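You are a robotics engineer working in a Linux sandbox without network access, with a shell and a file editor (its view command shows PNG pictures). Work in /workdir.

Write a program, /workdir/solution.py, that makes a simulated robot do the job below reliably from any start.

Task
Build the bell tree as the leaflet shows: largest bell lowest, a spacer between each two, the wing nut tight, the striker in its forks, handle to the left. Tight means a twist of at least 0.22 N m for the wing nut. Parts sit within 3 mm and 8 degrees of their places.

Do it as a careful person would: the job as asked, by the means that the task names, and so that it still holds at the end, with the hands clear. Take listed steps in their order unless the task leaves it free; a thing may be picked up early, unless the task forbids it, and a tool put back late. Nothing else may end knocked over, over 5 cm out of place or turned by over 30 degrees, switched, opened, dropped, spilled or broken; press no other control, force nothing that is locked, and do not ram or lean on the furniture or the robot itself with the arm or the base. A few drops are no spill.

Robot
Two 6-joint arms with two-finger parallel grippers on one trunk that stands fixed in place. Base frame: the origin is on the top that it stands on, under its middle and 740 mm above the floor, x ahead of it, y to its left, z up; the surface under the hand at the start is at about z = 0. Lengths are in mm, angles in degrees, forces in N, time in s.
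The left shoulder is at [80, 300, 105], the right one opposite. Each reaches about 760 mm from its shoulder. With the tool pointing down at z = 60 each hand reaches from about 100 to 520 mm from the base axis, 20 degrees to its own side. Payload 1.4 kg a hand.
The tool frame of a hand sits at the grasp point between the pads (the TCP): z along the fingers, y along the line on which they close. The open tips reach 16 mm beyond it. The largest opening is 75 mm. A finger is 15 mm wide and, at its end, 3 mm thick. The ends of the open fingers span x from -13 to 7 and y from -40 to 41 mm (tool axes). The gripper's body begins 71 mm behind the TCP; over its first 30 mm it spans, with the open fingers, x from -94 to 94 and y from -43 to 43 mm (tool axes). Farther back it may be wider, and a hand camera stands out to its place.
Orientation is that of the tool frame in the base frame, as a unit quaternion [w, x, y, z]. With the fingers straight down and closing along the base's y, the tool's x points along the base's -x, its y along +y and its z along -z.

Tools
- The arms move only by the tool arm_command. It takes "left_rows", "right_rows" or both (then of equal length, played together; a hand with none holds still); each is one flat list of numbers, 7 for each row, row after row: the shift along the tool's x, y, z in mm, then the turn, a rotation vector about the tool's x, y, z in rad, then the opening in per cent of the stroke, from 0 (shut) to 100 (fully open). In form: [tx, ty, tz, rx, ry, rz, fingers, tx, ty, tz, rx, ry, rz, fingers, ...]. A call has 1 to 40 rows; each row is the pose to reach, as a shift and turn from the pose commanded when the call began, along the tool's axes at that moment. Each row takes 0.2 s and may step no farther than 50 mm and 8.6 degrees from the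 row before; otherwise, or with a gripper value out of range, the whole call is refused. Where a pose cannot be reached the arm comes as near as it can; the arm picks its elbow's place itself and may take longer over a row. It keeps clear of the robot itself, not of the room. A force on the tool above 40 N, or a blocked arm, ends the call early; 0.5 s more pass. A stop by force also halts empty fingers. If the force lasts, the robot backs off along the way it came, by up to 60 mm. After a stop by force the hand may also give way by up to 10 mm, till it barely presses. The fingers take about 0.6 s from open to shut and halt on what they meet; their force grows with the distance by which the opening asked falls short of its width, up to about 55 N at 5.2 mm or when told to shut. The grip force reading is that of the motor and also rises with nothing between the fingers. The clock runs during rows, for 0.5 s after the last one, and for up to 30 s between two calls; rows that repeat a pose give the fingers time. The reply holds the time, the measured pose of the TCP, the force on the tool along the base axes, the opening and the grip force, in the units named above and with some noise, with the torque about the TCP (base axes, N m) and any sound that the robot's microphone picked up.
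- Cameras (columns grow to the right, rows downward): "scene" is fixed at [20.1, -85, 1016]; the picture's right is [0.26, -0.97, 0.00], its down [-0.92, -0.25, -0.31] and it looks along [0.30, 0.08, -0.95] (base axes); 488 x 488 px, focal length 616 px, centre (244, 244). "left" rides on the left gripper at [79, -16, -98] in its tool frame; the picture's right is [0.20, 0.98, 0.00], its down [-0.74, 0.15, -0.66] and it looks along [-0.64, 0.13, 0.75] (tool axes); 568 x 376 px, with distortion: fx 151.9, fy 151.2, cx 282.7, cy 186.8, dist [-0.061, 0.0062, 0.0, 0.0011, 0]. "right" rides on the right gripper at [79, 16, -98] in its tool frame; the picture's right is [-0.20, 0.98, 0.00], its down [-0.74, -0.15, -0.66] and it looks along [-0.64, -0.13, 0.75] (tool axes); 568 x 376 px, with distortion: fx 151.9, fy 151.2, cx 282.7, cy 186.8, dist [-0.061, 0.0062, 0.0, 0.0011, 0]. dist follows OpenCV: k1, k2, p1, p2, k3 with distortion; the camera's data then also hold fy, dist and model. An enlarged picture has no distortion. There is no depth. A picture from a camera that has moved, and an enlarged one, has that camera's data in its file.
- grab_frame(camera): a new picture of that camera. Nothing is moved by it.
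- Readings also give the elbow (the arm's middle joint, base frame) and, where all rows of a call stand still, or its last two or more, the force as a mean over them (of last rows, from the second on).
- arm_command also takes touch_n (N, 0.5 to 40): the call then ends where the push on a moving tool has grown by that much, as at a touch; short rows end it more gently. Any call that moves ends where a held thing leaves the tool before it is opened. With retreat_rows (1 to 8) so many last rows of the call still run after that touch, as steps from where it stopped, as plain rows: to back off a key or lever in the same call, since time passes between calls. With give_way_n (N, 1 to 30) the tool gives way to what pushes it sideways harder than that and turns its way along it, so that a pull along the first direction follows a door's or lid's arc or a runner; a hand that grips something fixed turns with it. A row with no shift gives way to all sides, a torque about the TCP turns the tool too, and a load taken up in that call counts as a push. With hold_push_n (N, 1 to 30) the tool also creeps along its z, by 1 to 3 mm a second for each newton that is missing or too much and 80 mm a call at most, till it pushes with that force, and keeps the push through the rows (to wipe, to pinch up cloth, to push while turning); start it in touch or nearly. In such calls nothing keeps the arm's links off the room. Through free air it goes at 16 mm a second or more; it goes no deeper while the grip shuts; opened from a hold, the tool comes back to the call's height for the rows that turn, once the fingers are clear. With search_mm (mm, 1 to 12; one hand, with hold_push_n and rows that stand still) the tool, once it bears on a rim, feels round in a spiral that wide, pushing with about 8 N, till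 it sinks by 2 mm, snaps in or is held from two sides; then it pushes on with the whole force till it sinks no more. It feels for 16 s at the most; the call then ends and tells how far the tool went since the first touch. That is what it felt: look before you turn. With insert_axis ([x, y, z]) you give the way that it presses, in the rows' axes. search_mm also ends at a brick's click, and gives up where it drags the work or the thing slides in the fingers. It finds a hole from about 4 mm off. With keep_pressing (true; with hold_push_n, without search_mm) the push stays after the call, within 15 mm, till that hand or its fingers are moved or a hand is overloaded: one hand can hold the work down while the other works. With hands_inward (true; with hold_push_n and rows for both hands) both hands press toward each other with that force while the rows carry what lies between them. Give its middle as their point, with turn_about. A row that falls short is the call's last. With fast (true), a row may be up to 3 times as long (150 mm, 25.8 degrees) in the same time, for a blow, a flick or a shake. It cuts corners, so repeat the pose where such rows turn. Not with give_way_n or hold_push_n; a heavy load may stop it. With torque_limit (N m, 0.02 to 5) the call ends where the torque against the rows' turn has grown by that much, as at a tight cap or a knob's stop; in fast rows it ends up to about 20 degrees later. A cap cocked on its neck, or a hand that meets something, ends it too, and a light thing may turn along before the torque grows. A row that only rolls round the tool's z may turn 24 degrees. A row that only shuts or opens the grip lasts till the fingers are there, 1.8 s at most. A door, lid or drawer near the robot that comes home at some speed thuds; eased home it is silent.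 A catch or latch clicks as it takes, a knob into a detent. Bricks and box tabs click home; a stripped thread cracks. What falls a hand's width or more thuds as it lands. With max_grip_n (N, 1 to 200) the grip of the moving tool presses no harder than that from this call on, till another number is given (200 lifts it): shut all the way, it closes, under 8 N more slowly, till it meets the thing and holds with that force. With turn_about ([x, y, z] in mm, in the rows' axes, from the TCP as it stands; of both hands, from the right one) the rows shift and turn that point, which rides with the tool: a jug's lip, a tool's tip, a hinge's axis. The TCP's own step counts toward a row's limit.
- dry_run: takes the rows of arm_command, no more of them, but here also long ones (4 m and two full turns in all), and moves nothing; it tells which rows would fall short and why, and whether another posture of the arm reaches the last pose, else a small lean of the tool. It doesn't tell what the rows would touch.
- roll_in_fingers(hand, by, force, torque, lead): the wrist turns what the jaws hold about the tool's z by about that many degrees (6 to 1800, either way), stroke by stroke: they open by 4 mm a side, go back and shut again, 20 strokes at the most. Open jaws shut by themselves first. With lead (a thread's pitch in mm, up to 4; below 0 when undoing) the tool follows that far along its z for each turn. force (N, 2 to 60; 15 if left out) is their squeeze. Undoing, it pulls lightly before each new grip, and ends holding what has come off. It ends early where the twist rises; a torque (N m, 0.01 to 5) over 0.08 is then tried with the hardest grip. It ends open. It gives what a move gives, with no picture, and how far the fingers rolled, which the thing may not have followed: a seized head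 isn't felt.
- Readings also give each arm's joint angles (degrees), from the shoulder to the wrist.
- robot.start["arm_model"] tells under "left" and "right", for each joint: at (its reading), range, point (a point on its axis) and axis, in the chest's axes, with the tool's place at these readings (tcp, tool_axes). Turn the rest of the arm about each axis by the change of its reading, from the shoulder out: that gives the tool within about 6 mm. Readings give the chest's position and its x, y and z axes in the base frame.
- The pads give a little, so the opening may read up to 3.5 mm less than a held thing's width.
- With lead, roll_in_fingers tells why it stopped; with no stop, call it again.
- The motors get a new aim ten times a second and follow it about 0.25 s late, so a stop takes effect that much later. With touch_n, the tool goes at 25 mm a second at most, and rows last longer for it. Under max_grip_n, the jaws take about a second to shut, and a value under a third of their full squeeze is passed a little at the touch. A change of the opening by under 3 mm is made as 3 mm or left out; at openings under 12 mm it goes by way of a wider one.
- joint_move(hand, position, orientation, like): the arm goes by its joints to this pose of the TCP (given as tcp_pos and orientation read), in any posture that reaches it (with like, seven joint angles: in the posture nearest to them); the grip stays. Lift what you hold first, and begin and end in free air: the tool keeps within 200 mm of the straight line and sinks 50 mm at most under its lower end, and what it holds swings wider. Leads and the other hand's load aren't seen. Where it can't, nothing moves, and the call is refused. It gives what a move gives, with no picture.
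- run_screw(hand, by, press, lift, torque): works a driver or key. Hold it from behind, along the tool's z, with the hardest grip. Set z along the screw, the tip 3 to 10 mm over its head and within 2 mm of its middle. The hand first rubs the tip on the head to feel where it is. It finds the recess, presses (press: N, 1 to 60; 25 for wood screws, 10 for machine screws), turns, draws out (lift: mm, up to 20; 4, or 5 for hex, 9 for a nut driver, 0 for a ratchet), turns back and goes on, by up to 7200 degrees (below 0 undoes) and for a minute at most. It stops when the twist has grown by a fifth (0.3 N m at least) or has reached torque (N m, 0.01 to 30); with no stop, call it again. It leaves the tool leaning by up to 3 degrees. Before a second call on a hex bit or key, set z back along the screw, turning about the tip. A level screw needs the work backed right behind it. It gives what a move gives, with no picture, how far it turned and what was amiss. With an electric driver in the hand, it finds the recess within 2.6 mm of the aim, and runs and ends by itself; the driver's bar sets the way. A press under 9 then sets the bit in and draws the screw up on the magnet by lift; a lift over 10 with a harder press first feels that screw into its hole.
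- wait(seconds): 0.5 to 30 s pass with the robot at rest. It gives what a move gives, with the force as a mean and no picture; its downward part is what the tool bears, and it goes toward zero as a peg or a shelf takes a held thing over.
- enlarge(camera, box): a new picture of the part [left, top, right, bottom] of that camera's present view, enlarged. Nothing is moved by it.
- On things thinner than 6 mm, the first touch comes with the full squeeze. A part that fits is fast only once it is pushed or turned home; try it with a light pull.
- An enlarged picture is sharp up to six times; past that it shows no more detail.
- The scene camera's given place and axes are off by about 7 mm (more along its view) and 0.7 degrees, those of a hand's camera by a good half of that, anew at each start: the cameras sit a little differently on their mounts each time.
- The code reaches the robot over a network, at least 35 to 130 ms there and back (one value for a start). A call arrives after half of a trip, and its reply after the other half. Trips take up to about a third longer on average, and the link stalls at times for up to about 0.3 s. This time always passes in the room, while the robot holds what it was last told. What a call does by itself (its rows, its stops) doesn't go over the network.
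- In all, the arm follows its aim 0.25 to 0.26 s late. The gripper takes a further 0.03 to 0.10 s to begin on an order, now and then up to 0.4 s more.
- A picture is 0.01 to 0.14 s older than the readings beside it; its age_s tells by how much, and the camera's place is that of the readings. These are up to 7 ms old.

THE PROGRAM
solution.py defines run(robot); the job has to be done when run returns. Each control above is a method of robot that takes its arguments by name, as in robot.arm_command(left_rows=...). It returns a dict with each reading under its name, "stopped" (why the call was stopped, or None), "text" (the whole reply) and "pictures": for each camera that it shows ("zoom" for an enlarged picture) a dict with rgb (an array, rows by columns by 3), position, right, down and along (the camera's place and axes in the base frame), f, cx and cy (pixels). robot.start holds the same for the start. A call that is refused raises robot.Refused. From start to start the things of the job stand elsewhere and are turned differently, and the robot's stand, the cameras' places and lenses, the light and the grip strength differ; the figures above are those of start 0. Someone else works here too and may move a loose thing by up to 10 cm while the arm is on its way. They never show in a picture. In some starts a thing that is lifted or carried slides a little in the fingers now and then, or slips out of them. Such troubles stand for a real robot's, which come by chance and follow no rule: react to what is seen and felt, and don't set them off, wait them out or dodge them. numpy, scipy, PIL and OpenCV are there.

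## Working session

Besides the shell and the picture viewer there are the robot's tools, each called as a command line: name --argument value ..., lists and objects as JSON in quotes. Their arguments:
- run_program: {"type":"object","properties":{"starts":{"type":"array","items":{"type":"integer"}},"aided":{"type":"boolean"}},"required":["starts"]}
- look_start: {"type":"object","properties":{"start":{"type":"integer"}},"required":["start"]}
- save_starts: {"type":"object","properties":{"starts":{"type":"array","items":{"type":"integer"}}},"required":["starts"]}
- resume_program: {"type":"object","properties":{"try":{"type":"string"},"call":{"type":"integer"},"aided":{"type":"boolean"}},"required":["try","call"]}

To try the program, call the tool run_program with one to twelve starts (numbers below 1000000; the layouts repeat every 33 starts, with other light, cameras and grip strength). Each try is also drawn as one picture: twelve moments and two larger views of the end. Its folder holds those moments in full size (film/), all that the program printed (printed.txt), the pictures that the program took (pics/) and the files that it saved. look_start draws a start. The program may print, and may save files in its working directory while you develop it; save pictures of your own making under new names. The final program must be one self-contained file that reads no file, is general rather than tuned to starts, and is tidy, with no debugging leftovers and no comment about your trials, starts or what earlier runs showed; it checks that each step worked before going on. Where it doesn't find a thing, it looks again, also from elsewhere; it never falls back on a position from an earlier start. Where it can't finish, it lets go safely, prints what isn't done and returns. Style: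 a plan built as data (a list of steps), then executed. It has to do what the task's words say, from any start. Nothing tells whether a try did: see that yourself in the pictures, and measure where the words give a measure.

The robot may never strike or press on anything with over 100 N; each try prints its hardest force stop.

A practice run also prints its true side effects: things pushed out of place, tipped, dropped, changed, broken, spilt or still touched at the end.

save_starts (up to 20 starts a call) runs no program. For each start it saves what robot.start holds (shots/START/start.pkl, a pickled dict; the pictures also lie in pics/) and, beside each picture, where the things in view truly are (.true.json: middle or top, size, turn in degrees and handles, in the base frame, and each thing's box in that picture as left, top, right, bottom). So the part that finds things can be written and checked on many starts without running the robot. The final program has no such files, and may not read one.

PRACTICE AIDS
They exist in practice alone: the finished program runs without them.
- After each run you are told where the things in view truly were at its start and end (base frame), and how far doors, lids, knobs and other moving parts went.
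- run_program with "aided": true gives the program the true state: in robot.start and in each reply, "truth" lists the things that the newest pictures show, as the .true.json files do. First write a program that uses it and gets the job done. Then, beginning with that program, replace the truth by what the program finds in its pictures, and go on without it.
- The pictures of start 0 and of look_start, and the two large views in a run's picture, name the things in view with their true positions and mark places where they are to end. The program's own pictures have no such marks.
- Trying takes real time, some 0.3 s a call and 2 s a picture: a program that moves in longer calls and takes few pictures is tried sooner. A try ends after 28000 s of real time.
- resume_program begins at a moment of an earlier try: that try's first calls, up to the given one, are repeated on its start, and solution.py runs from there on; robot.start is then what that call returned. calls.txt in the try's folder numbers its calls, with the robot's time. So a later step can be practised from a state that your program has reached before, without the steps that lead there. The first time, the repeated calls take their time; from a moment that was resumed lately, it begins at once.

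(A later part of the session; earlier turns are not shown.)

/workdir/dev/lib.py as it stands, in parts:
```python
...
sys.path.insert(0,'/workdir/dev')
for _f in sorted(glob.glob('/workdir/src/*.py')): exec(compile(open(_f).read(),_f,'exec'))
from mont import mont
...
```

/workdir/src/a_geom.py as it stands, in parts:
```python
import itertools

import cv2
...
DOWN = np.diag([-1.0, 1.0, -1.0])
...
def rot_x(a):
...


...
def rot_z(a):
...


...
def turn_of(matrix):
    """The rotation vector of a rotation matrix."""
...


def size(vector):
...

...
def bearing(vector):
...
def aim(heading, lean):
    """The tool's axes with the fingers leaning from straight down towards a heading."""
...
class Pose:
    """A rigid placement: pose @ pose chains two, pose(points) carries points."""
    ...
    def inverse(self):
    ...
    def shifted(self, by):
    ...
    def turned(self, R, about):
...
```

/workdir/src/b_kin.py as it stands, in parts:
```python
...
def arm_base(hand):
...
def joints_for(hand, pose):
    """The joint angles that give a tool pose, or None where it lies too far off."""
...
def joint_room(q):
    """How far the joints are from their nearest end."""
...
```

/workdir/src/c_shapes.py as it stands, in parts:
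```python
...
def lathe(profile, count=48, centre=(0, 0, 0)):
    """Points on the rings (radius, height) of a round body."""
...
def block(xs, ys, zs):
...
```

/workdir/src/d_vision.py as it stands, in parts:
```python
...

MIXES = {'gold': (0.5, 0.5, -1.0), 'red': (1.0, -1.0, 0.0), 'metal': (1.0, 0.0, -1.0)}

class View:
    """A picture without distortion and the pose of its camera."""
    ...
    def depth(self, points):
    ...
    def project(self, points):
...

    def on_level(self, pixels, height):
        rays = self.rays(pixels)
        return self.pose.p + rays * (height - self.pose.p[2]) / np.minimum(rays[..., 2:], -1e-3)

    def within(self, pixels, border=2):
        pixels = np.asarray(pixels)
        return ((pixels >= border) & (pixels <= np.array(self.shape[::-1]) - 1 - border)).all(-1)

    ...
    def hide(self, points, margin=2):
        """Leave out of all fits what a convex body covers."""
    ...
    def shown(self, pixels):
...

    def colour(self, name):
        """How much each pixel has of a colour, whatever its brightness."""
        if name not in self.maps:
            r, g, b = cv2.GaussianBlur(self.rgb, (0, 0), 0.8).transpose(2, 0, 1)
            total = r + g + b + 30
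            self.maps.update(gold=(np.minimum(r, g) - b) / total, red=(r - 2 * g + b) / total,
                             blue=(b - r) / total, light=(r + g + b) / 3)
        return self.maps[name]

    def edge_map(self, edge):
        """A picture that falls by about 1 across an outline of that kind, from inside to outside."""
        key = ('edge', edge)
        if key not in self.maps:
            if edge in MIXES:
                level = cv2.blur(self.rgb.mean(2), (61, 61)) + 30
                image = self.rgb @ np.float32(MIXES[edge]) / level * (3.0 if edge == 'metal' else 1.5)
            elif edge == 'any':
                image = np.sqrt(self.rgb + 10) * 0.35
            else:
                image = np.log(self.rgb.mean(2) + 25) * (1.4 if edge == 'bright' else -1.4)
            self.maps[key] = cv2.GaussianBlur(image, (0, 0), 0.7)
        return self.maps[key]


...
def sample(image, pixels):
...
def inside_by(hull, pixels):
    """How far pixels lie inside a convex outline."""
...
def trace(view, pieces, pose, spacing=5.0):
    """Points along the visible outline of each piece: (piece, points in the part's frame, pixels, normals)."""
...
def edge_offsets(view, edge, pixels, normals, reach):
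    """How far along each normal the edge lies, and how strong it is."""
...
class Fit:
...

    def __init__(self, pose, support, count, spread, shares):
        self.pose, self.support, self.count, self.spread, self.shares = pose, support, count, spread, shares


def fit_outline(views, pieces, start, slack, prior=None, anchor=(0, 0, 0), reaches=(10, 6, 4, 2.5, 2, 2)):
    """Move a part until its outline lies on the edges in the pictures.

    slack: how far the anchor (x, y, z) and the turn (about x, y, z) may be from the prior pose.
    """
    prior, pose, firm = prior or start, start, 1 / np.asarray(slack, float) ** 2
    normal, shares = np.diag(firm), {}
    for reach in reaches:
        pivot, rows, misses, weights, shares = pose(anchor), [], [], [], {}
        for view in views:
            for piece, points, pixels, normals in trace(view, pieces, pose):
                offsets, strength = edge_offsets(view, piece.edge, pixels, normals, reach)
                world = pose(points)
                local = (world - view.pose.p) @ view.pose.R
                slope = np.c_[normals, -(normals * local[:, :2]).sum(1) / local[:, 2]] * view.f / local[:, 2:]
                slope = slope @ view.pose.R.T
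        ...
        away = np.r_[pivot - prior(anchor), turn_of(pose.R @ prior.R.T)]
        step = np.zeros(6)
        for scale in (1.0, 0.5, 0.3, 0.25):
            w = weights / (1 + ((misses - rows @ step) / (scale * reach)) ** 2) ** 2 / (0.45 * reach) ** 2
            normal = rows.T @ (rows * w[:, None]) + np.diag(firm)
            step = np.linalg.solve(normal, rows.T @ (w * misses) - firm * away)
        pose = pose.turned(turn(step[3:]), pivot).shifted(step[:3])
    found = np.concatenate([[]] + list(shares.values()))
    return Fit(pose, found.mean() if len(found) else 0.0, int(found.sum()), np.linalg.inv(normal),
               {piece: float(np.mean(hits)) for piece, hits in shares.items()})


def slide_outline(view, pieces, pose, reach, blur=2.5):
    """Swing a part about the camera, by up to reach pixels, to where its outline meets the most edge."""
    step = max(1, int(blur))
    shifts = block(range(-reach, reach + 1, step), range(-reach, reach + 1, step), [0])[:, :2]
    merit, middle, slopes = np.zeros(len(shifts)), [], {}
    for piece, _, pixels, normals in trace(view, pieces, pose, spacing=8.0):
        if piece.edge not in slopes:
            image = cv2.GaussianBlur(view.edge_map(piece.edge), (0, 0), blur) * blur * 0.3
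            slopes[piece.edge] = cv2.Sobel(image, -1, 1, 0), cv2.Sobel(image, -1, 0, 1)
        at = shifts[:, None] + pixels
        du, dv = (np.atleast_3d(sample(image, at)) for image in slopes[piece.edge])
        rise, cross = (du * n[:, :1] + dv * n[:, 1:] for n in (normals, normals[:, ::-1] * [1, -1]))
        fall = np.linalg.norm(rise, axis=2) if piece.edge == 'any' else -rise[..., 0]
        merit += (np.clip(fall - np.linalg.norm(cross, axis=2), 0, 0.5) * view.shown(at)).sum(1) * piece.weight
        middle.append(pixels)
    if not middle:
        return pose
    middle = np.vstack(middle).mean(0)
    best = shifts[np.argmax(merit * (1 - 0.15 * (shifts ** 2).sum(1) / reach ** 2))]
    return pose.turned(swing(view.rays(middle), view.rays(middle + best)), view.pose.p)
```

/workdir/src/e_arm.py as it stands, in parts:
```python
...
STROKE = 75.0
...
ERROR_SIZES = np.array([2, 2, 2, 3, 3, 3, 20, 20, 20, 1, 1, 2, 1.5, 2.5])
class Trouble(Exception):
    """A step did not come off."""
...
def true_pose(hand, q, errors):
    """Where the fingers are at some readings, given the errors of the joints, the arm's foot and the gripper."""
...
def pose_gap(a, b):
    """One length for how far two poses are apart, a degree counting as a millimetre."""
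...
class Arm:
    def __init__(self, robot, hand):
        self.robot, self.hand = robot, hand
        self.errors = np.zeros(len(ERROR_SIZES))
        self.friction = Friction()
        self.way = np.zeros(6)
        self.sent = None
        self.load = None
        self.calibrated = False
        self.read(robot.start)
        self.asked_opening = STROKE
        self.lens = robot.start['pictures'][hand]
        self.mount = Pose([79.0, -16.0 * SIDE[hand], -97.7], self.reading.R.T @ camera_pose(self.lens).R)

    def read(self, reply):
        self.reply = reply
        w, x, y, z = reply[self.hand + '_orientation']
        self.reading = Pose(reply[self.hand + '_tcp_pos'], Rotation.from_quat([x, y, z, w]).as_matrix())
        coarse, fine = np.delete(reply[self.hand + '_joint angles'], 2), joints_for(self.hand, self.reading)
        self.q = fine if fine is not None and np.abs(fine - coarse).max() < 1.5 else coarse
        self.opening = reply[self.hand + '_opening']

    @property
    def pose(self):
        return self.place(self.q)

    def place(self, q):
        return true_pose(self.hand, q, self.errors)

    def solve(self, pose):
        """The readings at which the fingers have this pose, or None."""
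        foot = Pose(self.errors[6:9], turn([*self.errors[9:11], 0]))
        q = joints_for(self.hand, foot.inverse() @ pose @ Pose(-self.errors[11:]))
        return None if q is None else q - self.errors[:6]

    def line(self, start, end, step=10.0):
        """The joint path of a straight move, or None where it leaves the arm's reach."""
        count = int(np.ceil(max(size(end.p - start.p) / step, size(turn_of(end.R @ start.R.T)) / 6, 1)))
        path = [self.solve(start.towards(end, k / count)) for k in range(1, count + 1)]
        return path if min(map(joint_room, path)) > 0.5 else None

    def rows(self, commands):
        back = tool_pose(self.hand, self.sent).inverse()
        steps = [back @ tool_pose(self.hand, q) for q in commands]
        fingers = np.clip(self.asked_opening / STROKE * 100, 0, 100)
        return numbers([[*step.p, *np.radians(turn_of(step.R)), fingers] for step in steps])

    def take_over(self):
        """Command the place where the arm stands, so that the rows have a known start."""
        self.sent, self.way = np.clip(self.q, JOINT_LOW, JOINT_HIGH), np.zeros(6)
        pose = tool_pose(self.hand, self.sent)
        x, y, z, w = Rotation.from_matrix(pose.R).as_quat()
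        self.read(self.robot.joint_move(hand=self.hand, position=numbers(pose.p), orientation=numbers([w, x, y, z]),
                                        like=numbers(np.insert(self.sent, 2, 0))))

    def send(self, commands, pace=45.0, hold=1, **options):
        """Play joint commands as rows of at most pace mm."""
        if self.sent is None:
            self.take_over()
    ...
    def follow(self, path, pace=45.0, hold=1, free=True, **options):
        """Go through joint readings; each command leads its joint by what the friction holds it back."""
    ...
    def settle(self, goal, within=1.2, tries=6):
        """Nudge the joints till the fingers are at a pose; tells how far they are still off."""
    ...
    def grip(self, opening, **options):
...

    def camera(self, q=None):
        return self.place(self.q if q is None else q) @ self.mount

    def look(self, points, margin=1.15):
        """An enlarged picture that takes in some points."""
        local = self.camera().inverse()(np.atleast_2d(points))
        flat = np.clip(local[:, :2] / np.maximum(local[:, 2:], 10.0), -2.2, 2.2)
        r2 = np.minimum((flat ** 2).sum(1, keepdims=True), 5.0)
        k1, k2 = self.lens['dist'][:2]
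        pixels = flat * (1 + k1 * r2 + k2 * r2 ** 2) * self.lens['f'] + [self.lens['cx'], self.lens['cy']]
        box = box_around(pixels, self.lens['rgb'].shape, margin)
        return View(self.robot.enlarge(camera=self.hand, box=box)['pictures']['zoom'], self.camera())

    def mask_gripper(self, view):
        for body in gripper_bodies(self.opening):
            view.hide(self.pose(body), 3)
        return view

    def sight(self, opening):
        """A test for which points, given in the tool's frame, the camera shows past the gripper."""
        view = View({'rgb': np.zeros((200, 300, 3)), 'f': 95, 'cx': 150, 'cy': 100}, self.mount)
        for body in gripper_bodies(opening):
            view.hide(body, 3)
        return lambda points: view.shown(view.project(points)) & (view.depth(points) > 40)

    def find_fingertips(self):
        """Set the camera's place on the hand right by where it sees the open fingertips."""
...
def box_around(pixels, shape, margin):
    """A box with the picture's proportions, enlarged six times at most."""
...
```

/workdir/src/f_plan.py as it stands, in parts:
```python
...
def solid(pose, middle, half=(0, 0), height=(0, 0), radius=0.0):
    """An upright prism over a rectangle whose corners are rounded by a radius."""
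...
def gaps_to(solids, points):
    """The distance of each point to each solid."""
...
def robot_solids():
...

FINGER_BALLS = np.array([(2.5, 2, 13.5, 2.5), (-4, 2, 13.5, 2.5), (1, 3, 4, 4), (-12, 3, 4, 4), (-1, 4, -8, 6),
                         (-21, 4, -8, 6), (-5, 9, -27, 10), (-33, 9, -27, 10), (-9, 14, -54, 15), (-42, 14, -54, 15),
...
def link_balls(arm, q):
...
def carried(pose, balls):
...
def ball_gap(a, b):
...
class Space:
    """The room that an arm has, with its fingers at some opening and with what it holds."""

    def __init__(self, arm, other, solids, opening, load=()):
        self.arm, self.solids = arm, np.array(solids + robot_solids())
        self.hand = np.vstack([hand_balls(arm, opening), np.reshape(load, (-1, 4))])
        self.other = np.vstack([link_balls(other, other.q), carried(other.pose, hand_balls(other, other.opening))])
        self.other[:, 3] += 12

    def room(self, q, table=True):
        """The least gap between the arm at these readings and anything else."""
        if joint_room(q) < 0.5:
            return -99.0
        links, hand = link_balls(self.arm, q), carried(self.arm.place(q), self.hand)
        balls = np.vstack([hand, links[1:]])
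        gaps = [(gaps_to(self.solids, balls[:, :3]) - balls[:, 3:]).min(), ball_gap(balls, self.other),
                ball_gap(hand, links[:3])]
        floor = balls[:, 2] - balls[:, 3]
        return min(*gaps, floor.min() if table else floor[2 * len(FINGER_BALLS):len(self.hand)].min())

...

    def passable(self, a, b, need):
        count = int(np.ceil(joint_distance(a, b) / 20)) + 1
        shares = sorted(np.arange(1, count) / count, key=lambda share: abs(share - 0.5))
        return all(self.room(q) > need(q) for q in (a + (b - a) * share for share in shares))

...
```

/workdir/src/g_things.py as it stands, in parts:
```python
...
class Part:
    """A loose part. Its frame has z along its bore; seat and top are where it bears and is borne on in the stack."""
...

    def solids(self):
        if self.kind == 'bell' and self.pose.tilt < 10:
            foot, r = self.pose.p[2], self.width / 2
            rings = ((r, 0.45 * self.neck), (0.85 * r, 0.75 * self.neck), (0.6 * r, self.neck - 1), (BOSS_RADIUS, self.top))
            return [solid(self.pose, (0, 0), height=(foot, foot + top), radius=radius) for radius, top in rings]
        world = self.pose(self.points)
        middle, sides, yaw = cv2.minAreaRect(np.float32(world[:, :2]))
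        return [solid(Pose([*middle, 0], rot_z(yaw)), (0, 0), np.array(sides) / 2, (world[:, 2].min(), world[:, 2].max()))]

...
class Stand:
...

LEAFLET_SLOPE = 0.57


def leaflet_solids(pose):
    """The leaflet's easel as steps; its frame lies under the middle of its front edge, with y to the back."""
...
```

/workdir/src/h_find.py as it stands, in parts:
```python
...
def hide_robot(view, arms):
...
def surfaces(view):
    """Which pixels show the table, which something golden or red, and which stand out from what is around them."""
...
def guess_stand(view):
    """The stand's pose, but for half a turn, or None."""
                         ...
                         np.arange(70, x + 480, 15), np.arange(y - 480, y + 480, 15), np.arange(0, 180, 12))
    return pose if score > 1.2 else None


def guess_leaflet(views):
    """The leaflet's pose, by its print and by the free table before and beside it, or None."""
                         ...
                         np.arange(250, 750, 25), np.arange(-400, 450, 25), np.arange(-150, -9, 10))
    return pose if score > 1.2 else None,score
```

```bash
cd /workdir; python3 - <<'E'
import re
def sub(path,old,new):
    s=open(path).read(); assert s.count(old)==1,(path,old,s.count(old)); open(path,'w').write(s.replace(old,new))
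# vision
sub('src/d_vision.py','''MIXES = {'gold': (0.5, 0.5, -1.0), 'red': (1.0, -1.0, 0.0), 'metal': (1.0, 0.0, -1.0)}''','''MIXES = {'gold': (0.5, 0.5, -1.0), 'red': (1.0, -1.0, 0.0)}''')
s=open('src/d_vision.py').read()
a=s.index('    def colour(self'); b=s.index('    def edge_map'); s=s[:a]+s[b:]
s=s.replace("/ level * (3.0 if edge == 'metal' else 1.5)","/ level * 1.5")
a=s.index('    def on_level'); b=s.index('    def within'); s=s[:a]+s[b:]
s=s.replace('''        key = ('edge', edge)
        if key not in self.maps:''','''        if edge not in self.maps:''').replace('''            self.maps[key] = cv2.GaussianBlur(image, (0, 0), 0.7)
        return self.maps[key]
''','''            self.maps[edge] = cv2.GaussianBlur(image, (0, 0), 0.7)
        return self.maps[edge]

    def slopes(self, edge, blur):
        if (edge, blur) not in self.maps:
            image = cv2.GaussianBlur(self.edge_map(edge), (0, 0), blur) * blur * 0.3
            self.maps[edge, blur] = cv2.Sobel(image, -1, 1, 0), cv2.Sobel(image, -1, 0, 1)
        return self.maps[edge, blur]
''')
s=s.replace('''    merit, middle, slopes = np.zeros(len(shifts)), [], {}
''','''    merit, middle = np.zeros(len(shifts)), []
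''').replace('''        if piece.edge not in slopes:
            image = cv2.GaussianBlur(view.edge_map(piece.edge), (0, 0), blur) * blur * 0.3
            slopes[piece.edge] = cv2.Sobel(image, -1, 1, 0), cv2.Sobel(image, -1, 0, 1)
''','').replace("for image in slopes[piece.edge])","for image in view.slopes(piece.edge, blur))")
s=s.replace('''def slide_outline(view, pieces, pose, reach, blur=2.5):
    """Swing a part about the camera, by up to reach pixels, to where its outline meets the most edge."""
    step = max(1, int(blur))
''','''def slide_outline(view, pieces, pose, reach):
    """Swing a part about the camera, by up to reach pixels, to where its outline meets the most edge."""
    reach = int(np.clip(reach, 6, 110))
    step = 2 + reach // 30
    blur = step + 0.5
''')
s=s.replace('''    def __init__(self, pose, support, count, spread, shares):
        self.pose, self.support, self.count, self.spread, self.shares = pose, support, count, spread, shares
''','''    def __init__(self, pose, support, count, shares):
        self.pose, self.support, self.count, self.shares = pose, support, count, shares
''').replace("int(found.sum()), np.linalg.inv(normal),\n               {piece","int(found.sum()),\n               {piece").replace("    normal, shares = np.diag(firm), {}\n","    shares = {}\n")
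open('src/d_vision.py','w').write(s)
# finding
sub('src/h_find.py',"else None,score\n","else None\n")
open('src/h_find.py','a').write('''

def blobs(mask):
    """The middle, length, width and direction of each patch of a map, in cells."""
    for contour in cv2.findContours(np.uint8(mask), cv2.RETR_EXTERNAL, cv2.CHAIN_APPROX_SIMPLE)[0]:
        middle, (a, b), angle = cv2.minAreaRect(contour)
        yield np.array(middle), max(a, b) + 1, min(a, b) + 1, angle + 90 * (b > a)


def guess_parts(view, kind):
    """For each patch that may be a part of some kind, the ways in which it may lie there."""
    seen, cell = surfaces(view), 2.0
    corner = view.pose.p[:2] - 560
    plane = np.stack(np.meshgrid(*[np.arange(0, 1120, cell)] * 2), -1) + corner
    points = np.dstack([plane, np.full(plane.shape[:2], 7.0)])
    pixels = view.project(points)
    known = view.shown(pixels) & (view.depth(points) > 30) & (plane[..., 0] > 30)
    known &= np.linalg.norm(plane - view.pose.p[:2], axis=2) < min(560, 2.2 * view.pose.p[2])
    wanted = {'bell': seen['gold'], 'spacer': seen['red'], 'striker': ~seen['table'], 'nut': ~seen['table'] | seen['speck']}
    mask = np.uint8((sample(np.float32(wanted[kind]), pixels) > 0.4) & known)
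    mask = cv2.morphologyEx(mask, cv2.MORPH_CLOSE, np.ones((5, 5)))
    table = np.float32(sample(np.float32(seen['table']), pixels) > 0.5) * known

    def free_around(middle, radius):
        return sample(table, lathe([(radius / cell, 0)], 24)[None, :, :2] + middle).mean()

    guesses = []
    if kind == 'bell':
        outlines = cv2.findContours(mask, cv2.RETR_EXTERNAL, cv2.CHAIN_APPROX_SIMPLE)[0]
        room = cv2.distanceTransform(cv2.drawContours(mask, outlines, -1, 1, -1), cv2.DIST_L2, 5) * cell
        for _ in range(12):
            _, radius, _, middle = cv2.minMaxLoc(room)
            cv2.circle(room, middle, int((radius + 15) / cell), 0, -1)
            if 18 < radius < 60 and free_around(np.array(middle), radius + 14) > 0.15:
                widths = sorted(BELL_WIDTHS, key=lambda width: abs(width - 2 * radius - 4))[:3]
                guesses.append([Part(kind, Pose([*(corner + np.array(middle) * cell), 0]), width) for width in widths])
        return guesses
    (shortest, longest), widest = {'spacer': ((12, 42), 30), 'nut': ((14, 75), 50), 'striker': ((135, 220), 45)}[kind]
    for middle, length, width, angle in sorted(blobs(mask), key=lambda blob: -blob[1] * blob[2]):
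        if shortest < length * cell < longest and 6 < width * cell < widest:
            if kind == 'spacer' or free_around(middle, length * cell / 2 + 10) > 0.4:
                guesses.append(Part(kind, Pose()).restings(corner + middle * cell, angle))
    return guesses
''')
# planning
sub('src/f_plan.py','''    def __init__(self, arm, other, solids, opening, load=()):
        self.arm, self.solids = arm, np.array(solids + robot_solids())
''','''    def __init__(self, arm, other, solids, fence, opening, load):
        self.arm, self.solids, self.fence = arm, np.array(solids + ROBOT_SOLIDS), fence
''')
s=open('src/f_plan.py').read()
a=s.index('    def room(self'); b=s.index('    def passable')
s=s[:a]+'''    def room(self, q, floor=LOOSE_HEIGHT):
        """The least gap between the arm at these readings and anything else.

        The gap to the floor is left out for the fingers and their load where that floor is the table itself.
        """
        if joint_room(q) < 0.5:
            return -99.0
        links, hand = link_balls(self.arm, q), carried(self.arm.place(q), self.hand)
        balls = np.vstack([hand, links[1:]])
        low = balls if floor else hand[2 * len(FINGER_BALLS):len(hand) - self.load_count]
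        outer = np.vstack([hand, links[-2:]])
        return min((gaps_to(self.solids, balls[:, :3]) - balls[:, 3:]).min(), ball_gap(balls, self.other),
                   ball_gap(hand, links[:3]), (low[:, 2] - low[:, 3]).min() - floor,
                   (inside_by(self.fence, outer[:, :2]) + FENCE_MARGIN - outer[:, 3]).min())

    def room_at(self, pose, spare=4.0):
        """The gap at a working pose; it counts only if the joints have some degrees to spare there."""
        q = self.arm.solve(pose)
        return self.room(q, 0) if joint_room(q) > spare else -99.0

'''+s[b:]
s=s.replace("np.reshape(load, (-1, 4))])\n","np.reshape(load, (-1, 4))])\n        self.load_count = len(load)\n")
s=s.replace('''FINGER_BALLS = np.array(''','''ROBOT_SOLIDS = robot_solids()
LOOSE_HEIGHT = 36.0
FENCE_MARGIN = 120.0
FINGER_BALLS = np.array(''')
s=s.replace('''    """The room that an arm has, with its fingers at some opening and with what it holds."""
''','''    """The room that an arm has, with its fingers at some opening and with what it holds.

    The hand keeps near the fence round the things of the job, since walls may stand beyond the table.
    """
''')
open('src/f_plan.py','w').write(s)
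# things
sub('src/g_things.py','''    def solids(self):
        if self.kind == 'bell' and''','''    @property
    def middle(self):
        return (self.points.min(0) + self.points.max(0)) / 2

    @property
    def upright(self):
        return self.pose.tilt < 45

    def at(self, pose):
        moved = copy.copy(self)
        moved.pose = pose
        return moved

    def resting(self, spot, R):
        """The part with these axes and its middle over a spot of the table."""
        return self.at(Pose([*(spot[:2] - (R @ self.middle)[:2]), -(self.points @ R[2]).min()], R))

    def restings(self, spot, along=None):
        """The ways in which the part may lie at a spot; a striker lies along a direction, if that is known."""
        if self.kind == 'striker':
            axes = [rot_z(yaw) for yaw in (range(0, 360, 30) if along is None else (along, along + 180))]
        elif self.kind == 'nut':
            axes = [rot_z(yaw) for yaw in range(0, 180, 30)] + [rot_z(yaw) @ rot_x(90) for yaw in range(0, 360, 30)]
        else:
            axes = [np.eye(3)] + [rot_z(yaw) @ rot_x(90) for yaw in range(0, 180, 30) if self.kind == 'spacer']
        return [self.resting(spot, R) for R in axes]

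    def solids(self):
        if self.kind == 'bell' and''')
sub('src/a_geom.py','import itertools\n','import copy\nimport itertools\n')
sub('src/e_arm.py','''        self.load = None
''','''        self.part = self.held = None
''')
s=open('src/e_arm.py').read()
a=s.index('    def mask_gripper'); b=s.index('    def sight(')
s=s[:a]+s[b:]
s=s.replace('''        return View(self.robot.enlarge(camera=self.hand, box=box)['pictures']['zoom'], self.camera())
''','''        return self.picture(box)

    def picture(self, box=None):
        box = box or [0, 0, *self.lens['rgb'].shape[1::-1]]
        return View(self.robot.enlarge(camera=self.hand, box=box)['pictures']['zoom'], self.camera())
''').replace('''        box = box_around(pixels, self.lens['rgb'].shape, margin)
        return self.picture(box)''','''        return self.picture(box_around(pixels, self.lens['rgb'].shape, margin))''')
s=s.replace('''    def camera(self, q=None):
        return self.place(self.q if q is None else q) @ self.mount''','''    def camera(self):
        return self.pose @ self.mount''')
open('src/e_arm.py','w').write(s)
E
cat > src/i_bench.py <<'E'


# ---------------------------------------------------------------- the bench: what is where, and the way there

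KIT = [('bell', width) for width in BELL_WIDTHS] + [('spacer', 0)] * 5 + [('nut', 0), ('striker', 0)]
ROD_TIP = ROD + Z * ROD_TOP
STAND_MARKS = np.vstack([block((-85, 85), (-68, 68), [7]), block([0], [ROD[1]], (60, 120, ROD_TOP))])


def level(pose):
    return Pose([*pose.p[:2], 0], rot_z(pose.yaw))


def adjust(arm, sightings):
    """Fit an arm's errors to its sightings of the stand; gives the stand's pose and the worst misfit."""
    home = Pose([380, 290 * SIDE[arm.hand], 80], DOWN)
    at_home, mark = joints_for(arm.hand, home), ROD + Z * 120

    def misses(x):
        errors, stand = x[3:], Pose([*x[:2], 0], rot_z(x[2]))
        out = [errors / ERROR_SIZES, (true_pose(arm.hand, at_home, errors).p - home.p) / 4]
        for q, seen in sightings:
            found = true_pose(arm.hand, q, errors) @ seen
            out += [(found(mark) - stand(mark)) / 1.2, turn_of(found.R @ stand.R.T) / 0.3]
        return np.concatenate(out)

    last = arm.place(sightings[-1][0]) @ sightings[-1][1]
    result = least_squares(misses, np.r_[last.p[:2], last.yaw, arm.errors])
    return result.x[3:], Pose([*result.x[:2], 0], rot_z(result.x[2])), np.abs(result.fun[len(ERROR_SIZES) + 3:]).max()


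class Bench:
    def __init__(self, robot):
        self.robot = robot
        self.arms = [Arm(robot, hand) for hand in SIDE]
        self.posts = [p for arm in self.arms for p in (arm.pose.p, arm_base(arm.hand))]
        self.leaflet, self.stand, self.parts, self.fitted = None, None, [], []
        self.random = np.random.RandomState(0)

    def other(self, arm):
        return next(other for other in self.arms if other is not arm)

    def solids(self, but=None):
        solids = self.stand.solids() if self.stand else [solid(Pose(), (400, 0), (900, 900), (0, ROD_TOP))]
        solids += leaflet_solids(self.leaflet) if self.leaflet else []
        return solids + [body for part in self.parts + self.fitted
                         if part is not but and part not in self.stand.stack for body in part.solids()]

    def space(self, arm, opening=None, but=None, load=(), other=None):
        fence = cv2.convexHull(np.float32(self.posts)[:, :2].copy())[:, 0]
        opening = max(arm.opening, arm.asked_opening) if opening is None else opening
        return Space(arm, other or self.other(arm), self.solids(but), fence, opening, load)

    def travel(self, arm, pose, within=None):
        goal = arm.solve(pose)
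        load = carried(arm.held, arm.part.balls()) if arm.part else ()
        route = self.space(arm, load=load).route(goal) if joint_room(goal) > 0 else None
        if route is None:
            raise Trouble(f'the {arm.hand} arm finds no clear way')
        if not arm.follow([q for q in route[:-1] for _ in range(2)] + route[-1:], hold=2):
            raise Trouble(f'the {arm.hand} arm was stopped on its way')
        if within:
            arm.settle(pose, within)

    def park(self, arm):
        if pose_gap(arm.pose, parking(arm)) > 40:
            self.travel(arm, parking(arm))

    def look(self, arm, points, margin=1.15):
        return hide_robot(arm.look(points, margin), self.arms)

    def overview(self, arm):
        return hide_robot(arm.picture(), self.arms)

    def clarity(self, arm, sees, pose, points):
        """How well the camera would show some points from a pose of the hand, from 0 to 1."""
        eye = pose(arm.mount.p)
        distance = np.linalg.norm(points - eye, axis=1)
        clear = sees(pose.inverse()(points)) & (eye[2] - points[:, 2] > 0.45 * distance * (points[:, 2] < 40))
        if self.leaflet:
            line = points[:, None] + (eye - points[:, None]) * np.array([0.1, 0.25, 0.45, 0.7])[:, None]
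            clear &= gaps_to(np.array(leaflet_solids(self.leaflet)), line).min((1, 2)) > 0
        return clear * np.clip(1.6 - distance / 400, 0, 1)

    def vantage(self, arm, points, weights=None, used=()):
        """A pose from which the camera shows the points well and that is unlike those used, and its merit."""
        weights = np.ones(len(points)) if weights is None else weights
        weights = weights / weights.sum()
        space, sees, best = self.space(arm, other=parked(self.other(arm))), arm.sight(arm.opening), (None, 0.0)
        for target in points[self.random.choice(len(points), 400, p=weights)]:
            heading = bearing(target - arm_base(arm.hand)) + self.random.normal(0, 45)
            back, aside, height, lean = self.random.uniform([-40, -60, 110, 0], [260, 60, 300, 45])
            pose = Pose([*target[:2], height] - rot_z(heading) @ [back, aside, 0], aim(heading, lean))
            q = arm.solve(pose)
            if joint_room(q) > 4 and space.room(q) > (25 if arm.calibrated else 50):
                novelty = min([size(q - before) for before in used] + [45]) / 45
                merit = self.clarity(arm, sees, pose, points) @ weights * (0.5 + 0.5 * novelty)
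                best = max(best, (pose, merit), key=lambda choice: choice[1])
        return best

    def view_from(self, arm, points, used):
        pose, merit = self.vantage(arm, points, used=used)
        if merit < 0.15:
            raise Trouble(f'the {arm.hand} camera gets no view of the stand')
        self.park(self.other(arm))
        self.travel(arm, pose)
        used.append(arm.q)

    def raise_hands(self):
        for arm in self.arms:
            if arm.pose.p[2] < 220:
                path = arm.line(arm.pose, arm.pose.shifted(30 * Z)) or [arm.q]
                arm.follow(path + [path[-1] - [0, 28, 0, 0, 0, 0]])
            if not arm.follow([arm.solve(parking(arm))], hold=2):
                raise Trouble(f'the {arm.hand} arm does not come up')
            arm.grip(STROKE)

    def find_leaflet(self, views):
        """Set the leaflet's pose from pictures of the hands and a new one of the scene."""
        shape = self.robot.start['pictures']['scene']['rgb'].shape
        scene = self.robot.enlarge(camera='scene', box=[0, 0, *shape[1::-1]])['pictures']['zoom']
        self.leaflet = guess_leaflet([hide_robot(View(scene), self.arms), *views]) or self.leaflet

    def fit_stand(self, arm, guesses, doubt):
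        """The stand as an arm's camera shows it near one of some poses, or None."""
        shape = (self.stand or Stand(Pose())).shape()
        view = self.look(arm, np.vstack([pose(STAND_MARKS) for pose in guesses]), 1.1 + doubt / 100)
        if arm.part:
            view.hide((arm.pose @ arm.held)(arm.part.points), 4)
        fits, slack = [], [doubt] * 3 + [doubt / 6] * 3
        for guess in guesses:
            pose = slide_outline(view, shape[:1], guess, doubt * view.f / max(view.depth(guess.p), 100))
            pose = fit_outline([view], [piece for piece in shape if piece.layer < 3], pose, slack, anchor=(0, 0, 20),
                               reaches=(12, 8, 6, 4, 3)).pose
            fits.append(fit_outline([view], shape, pose, slack, anchor=(0, 0, 20), reaches=(6, 4, 3, 2, 2)))
        best = max(fits, key=lambda fit: fit.count)
        return best if best.support > 0.66 and best.count > 60 and best.pose.tilt < 12 else None

    def sight_stand(self, arm):
        """The stand's pose as an arm sees it, where it was or anywhere in view; None if it is not seen."""
        fit = self.stand and self.fit_stand(arm, [self.stand.pose], 10 if arm.calibrated else 20)
        guess = None if fit else guess_stand(self.overview(arm))
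        if guess:
            fit = self.fit_stand(arm, [guess @ Pose(R=rot_z(yaw)) for yaw in (-4, 4, 176, 184)], 20)
        if not fit:
            return None
        self.stand = self.stand or Stand(Pose())
        self.stand.pose = level(fit.pose)
        self.posts += list(self.stand.pose(STAND_MARKS[:4]))
        return fit.pose

    def find_stand(self):
        self.find_leaflet([self.overview(arm) for arm in self.arms])
        for inward, arm in itertools.product((30, 0, 55, -12), self.arms):
            pose = parking(arm).turned(rot_z(-inward * SIDE[arm.hand]), arm_base(arm.hand))
            if self.space(arm).room_at(pose) > 30:
                self.travel(arm, pose)
                if self.leaflet is None:
                    self.find_leaflet([self.overview(arm)])
                found = self.sight_stand(arm)
                if found:
                    return
                self.park(arm)
        raise Trouble('the stand is not found')

    def calibrate(self, arm):
        """Learn where an arm's camera and fingers truly are, from its fingertips and five views of the stand."""
        sightings, used, tips = [], [], False
        while len(sightings) < 5 and len(used) < 11:
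            self.view_from(arm, self.stand.pose(STAND_MARKS), used)
            tips = tips or arm.find_fingertips()
            seen = tips and self.sight_stand(arm)
            if seen:
                sightings.append((arm.q, arm.pose.inverse() @ seen))
                errors, pose, misfit = adjust(arm, sightings)
                if misfit > 5:
                    del sightings[:-1]
                else:
                    arm.errors, self.stand.pose = errors, pose
        arm.calibrated = len(sightings) >= 4

    def calibrate_arms(self):
        for arm in sorted(self.arms, key=lambda arm: -size(arm_base(arm.hand) - self.stand.pose.p)):
            if not arm.calibrated:
                with contextlib.suppress(Trouble):
                    self.calibrate(arm)
        if not self.workers():
            raise Trouble('neither camera shows the stand well enough')

    def workers(self):
        return [arm for arm in self.arms if arm.calibrated]

    def inspect(self, arm, guesses, doubt):
        """Which of some guessed parts an arm's camera shows, up to doubt mm from its place, or None."""
        first = guesses[0]
        around = block(*[(-doubt, doubt)] * 2, [0])
        view = self.look(arm, (np.vstack([part.pose(part.points[::9]) for part in guesses])[:, None] + around).reshape(-1, 3))
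        distance = size(first.pose(first.middle) - view.pose.p)
        for part in self.parts + self.fitted:
            if size(part.pose.p - first.pose.p) > 25 and size(part.pose(part.middle) - view.pose.p) < distance:
                view.hide(part.pose(part.points))
        best, best_merit = None, 0.0
        for part in guesses:
            fit = fit_resting(view, part, doubt * view.f / distance)
            merit = fit.support * min(fit.count / 25, 1) - abs(fit.pose(part.middle)[2] - part.pose(part.middle)[2]) / 60
            if merit > best_merit:
                best, best_merit = part.at(fit.pose), merit
            if merit > 0.88 and part.kind == 'spacer':
                break
        return best if best_merit > (0.55 if first.kind == 'nut' else 0.6) else None

    def missing(self):
        kit = list(KIT)
        for part in self.parts + self.fitted:
            if (part.kind, part.width) in kit:
                kit.remove((part.kind, part.width))
        return kit

    def scan(self, arm):
        """Add to the known parts the missing ones that an arm's camera shows."""
        view = self.overview(arm)
        for piece in self.stand.shape():
            view.hide(self.stand.pose(piece.points) * [1, 1, 1] if piece.layer else self.stand.pose(piece.points), 3)
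        if self.leaflet:
            view.hide(self.leaflet(LEAFLET_CORNERS), 1)
        for kind in ('bell', 'spacer', 'striker', 'nut'):
            for part in self.parts + self.fitted:
                view.hide(part.pose(part.points), 3)
            for guesses in guess_parts(view, kind)[:8 if kind != 'nut' else 4] if kind in dict(self.missing()) else []:
                part = self.inspect(arm, guesses, 12) if kind in dict(self.missing()) else None
                if part and all(size(part.pose(part.middle) - known.pose(known.middle)) > 17 for known in self.parts):
                    self.parts = [known for known in self.parts if kind == 'spacer' or str(known) != str(part)] + [part]
                    self.posts += [part.pose(end) for end in (part.points.min(0), part.points.max(0))]
        return view

    def survey(self, near=None, enough=None):
        """Look about from one place after another till no part is missing, beginning near a point."""
        enough = enough or (lambda: not self.missing())
        cells = block(np.arange(80, 800, 40), np.arange(-620, 540, 40), [0])
        cells = cells[np.min([np.linalg.norm(cells - arm_base(hand), axis=1) for hand in SIDE], 0) < 760]
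        if self.leaflet:
            local = self.leaflet.inverse()(cells)
            cells = cells[local[:, 1] < np.where(np.abs(local[:, 0]) < 220, 0, 130)]
        distance = np.linalg.norm(cells - (self.stand.pose.p if near is None else near), axis=1)
        weights = np.exp(-(distance / (380 if near is None else 120)) ** 2) + 0.01
        views, used = [], {arm: [] for arm in self.arms}
        while not enough() and len(views) < 14:
            arm, (pose, merit) = max(((arm, self.vantage(arm, cells, weights, used[arm])) for arm in self.workers()),
                                     key=lambda choice: choice[1][1])
            if pose is None:
                break
            self.park(self.other(arm))
            self.travel(arm, pose)
            used[arm].append(arm.q)
            views.append(self.scan(arm))
            weights = weights * (1 - 0.92 * self.clarity(arm, arm.sight(arm.opening), arm.pose, cells))
        return views


def parking(arm):
    return Pose(arm_base(arm.hand) + [210, 0, 165], aim(0, 30))


def parked(arm):
    """The arm as it will stand when it is out of the way."""
    ghost = copy.copy(arm)
    ghost.q = arm.solve(parking(arm))
    return ghost


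def fit_resting(view, part, reach):
    """Fit a part that rests on the table, up to reach pixels from where it is thought to be."""
    middle, eye = part.pose(part.middle), view.pose.p
    slid = slide_outline(view, [piece for piece in part.shape if piece.layer == 0], part.pose, reach)(part.middle)
    start = part.pose.shifted(eye + (slid - eye) * (middle - eye)[2] / min((slid - eye)[2], -1.0) - middle)
    tilt = 0.7 if part.upright else 3.0
    spin = 0.01 if part.upright and part.kind in ('bell', 'spacer') else 15.0
    return fit_outline([view], part.shape, start, (8, 8, 4, tilt, tilt, spin), anchor=part.middle,
                       reaches=(14, 9, 6, 4, 2.5, 2, 2))
E
python3 - <<'E'
def sub(path,old,new):
    s=open(path).read(); assert s.count(old)==1,(path,old,s.count(old)); open(path,'w').write(s.replace(old,new))
sub('/workdir/src/a_geom.py','import copy\n','import contextlib\nimport copy\n')
sub('/workdir/src/g_things.py','LEAFLET_SLOPE = 0.57\n','LEAFLET_SLOPE = 0.57\nLEAFLET_CORNERS = np.vstack([block((-210, 210), (0, 193), [0]), block((-210, 210), [151], [265])])\n')
sub('/workdir/src/i_bench.py',"view.hide(self.stand.pose(piece.points) * [1, 1, 1] if piece.layer else self.stand.pose(piece.points), 3)","view.hide(self.stand.pose(piece.points), 3)")
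sub('/workdir/src/i_bench.py',"or self.leaflet\n","or self.leaflet\n        self.posts += list(self.leaflet(block((-210, 210), [-20], [0]))) if self.leaflet else []\n")
E
cat > src/z_run.py <<'E'


def run(robot):
    bench = Bench(robot)
    bench.raise_hands()
    bench.find_stand()
    bench.calibrate_arms()
    bench.find_leaflet(bench.survey())
E
cat > dev/tail.py <<'E'


# ================= development hooks (not part of the final program)
import sys, time, pickle, os
np.set_printoptions(precision=1, suppress=True, linewidth=200)
exec(open('/workdir/dev/hooks.py').read())
E
cat > dev/hooks.py <<'E'
class Proxy:
    def __init__(s,r): s._r=r; s.n=0; s.t=0; s.start=r.start; s.Refused=r.Refused; s.truth={}
    def __getattr__(s,name):
        f=getattr(s._r,name)
        def g(**k):
            out=f(**k); s.n+=1; s.t=out.get('t',s.t) or s.t
            if out.get('stopped'): log('STOP',out['stopped'][:110])
            for l in out['text'].split('\n'):
                if any(w in l.lower() for w in ('sound','thud','crack','click','short','could not','cannot')) and not l.startswith('stopped'): log('TEXT',l[:160])
            if out.get('truth'): s.truth=out['truth']
            return out
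        return g
P=None; NPIC=[0]; DEPTH=[0]
def log(*a): print('%d %.0fs'%(P.n,P.t),' '*DEPTH[0]+' '.join(fmt(x) for x in a))
def fmt(x):
    if isinstance(x,Pose): return '<%s y%.0f t%.0f>'%(x.p,x.yaw,x.tilt)
    if isinstance(x,Part): return '%s%s'%(x,fmt(x.pose))
    if isinstance(x,Arm): return x.hand
    if isinstance(x,Fit): return 'fit%s %.2f/%d'%(fmt(x.pose),x.support,x.count)
    if isinstance(x,float): return '%.2f'%x
    if isinstance(x,(list,tuple)): return '['+' '.join(fmt(y) for y in x[:4])+('..' if len(x)>4 else '')+']'
    if isinstance(x,View): return 'view'
    return str(x)[:90]
def draw(view,pieces,pose,im=None):
    if im is None:
        im=view.rgb[:,:,::-1].copy(); im[view.hidden>0]=im[view.hidden>0]*0.8+[50,0,50]; im=im.clip(0,255).astype(np.uint8).copy()
    for piece,_,u,n in trace(view,pieces,pose):
        off,st=edge_offsets(view,piece.edge,u,n,2)
        for a,o,t in zip(u,off,st): cv2.circle(im,tuple(int(round(v)) for v in a),1,(0,255,0) if t>.03 and abs(o)<1.2 else (0,0,255),-1)
    return im
FITS=[]
_fit_outline=fit_outline
def fit_outline(views,pieces,*a,**k):
    f=_fit_outline(views,pieces,*a,**k); FITS.append((views,pieces,f)); return f
def flush(tag):
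    by={}
    for views,pieces,f in FITS:
        for v in views:
            key=(id(v),pieces[0].edge,len(pieces[0].points)//50)
            if key not in by or f.support*min(f.count,25)+.5*(len(pieces)-len(by[key][1]))>=by[key][2].support*min(by[key][2].count,25)-.3: by[key]=(v,pieces,f)
    ims={}
    for (i,_,_),(v,pieces,f) in by.items():
        first=i not in ims; ims[i]=draw(v,pieces,f.pose,ims.get(i)); cv2.putText(ims[i],'%.2f/%d'%(f.support,f.count),(5,370-(0 if first else 16)),0,.5,(0,0,255))
    for im in ims.values(): NPIC[0]+=1; cv2.imwrite('d%04d_%03d_%s.jpg'%(P.n,NPIC[0],tag),im)
    out=['%.2f/%d'%(f.support,f.count) for v,p,f in by.values()]; FITS.clear(); return ' '.join(out)
def watch(owner,name,enter=False,args=True):
    f=getattr(owner,name,None) if owner else globals().get(name)
    if f is None: return
    def g(*a,**k):
        t=time.process_time(); shown=[x for x in a[1 if owner else 0:] if not isinstance(x,Bench)] if args else []
        if enter: log('>',name,*shown)
        DEPTH[0]+=1
        try: r=f(*a,**k)
        except Trouble as e: DEPTH[0]-=1; log('TROUBLE in',name,e,flush(name)); raise
        DEPTH[0]-=1; dt=time.process_time()-t
        if not enter or r is not None or FITS: log(name,*([] if enter else shown),'->',r,flush(name),'cpu %.0f'%dt if dt>2 else '')
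        return r
    if owner: setattr(owner,name,g)
    else: globals()[name]=g
exec(open('/workdir/dev/watch.py').read())
_run=run
def run(robot):
    global P
    P=Proxy(robot); t=time.process_time()
    try: _run(P)
    finally: log('END cpu %.0f'%(time.process_time()-t))
E
cat > dev/watch.py <<'E'
for n in ('fit_stand','inspect'): watch(Bench,n,args=False)
for n in ('calibrate','find_stand','scan'): watch(Bench,n,True)
watch(Arm,'find_fingertips'); watch(None,'guess_leaflet',args=False); watch(None,'guess_stand'); watch(None,'adjust',args=False)
_survey=Bench.survey
def survey(s,*a,**k):
    r=_survey(s,*a,**k); log('SURVEY',len(r),'missing',s.missing(),'stand',s.stand.pose)
    for i,v in enumerate(r): cv2.imwrite('d%04d_over%d.jpg'%(P.n,i),draw(v,[],Pose()))
    if len(s.parts)>10: print('   ',' '.join(fmt(p.at(Pose(p.pose(p.middle).round(),p.pose.R))) for p in s.parts))
    return r
Bench.survey=survey
E
cat > dev/build.sh <<'E'
#!/bin/bash
# build.sh [final]: concatenate the sources into solution.py
cd /workdir
python3 - "$1" <<'P'
import glob,sys,re
s='\n\n\n'.join(open(f).read().strip('\n') for f in sorted(glob.glob('src/*.py')))+'\n'
if sys.argv[1]!='final':
    s+='\n\n# ==== development hooks\nimport sys, time, pickle, os\nnp.set_printoptions(precision=1, suppress=True, linewidth=200)\n'+open('dev/hooks.py').read().replace("exec(open('/workdir/dev/watch.py').read())",open('dev/watch.py').read())
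open('solution.py','w').write(s); compile(s,'solution.py','exec'); print(s.count('\n'),'lines')
P
E
chmod +x dev/build.sh; rm dev/tail.py; dev/build.sh; python3 -m pyflakes solution.py 2>&1 | head
```

```text
1481 lines
python3.13: No module named pyflakes
```

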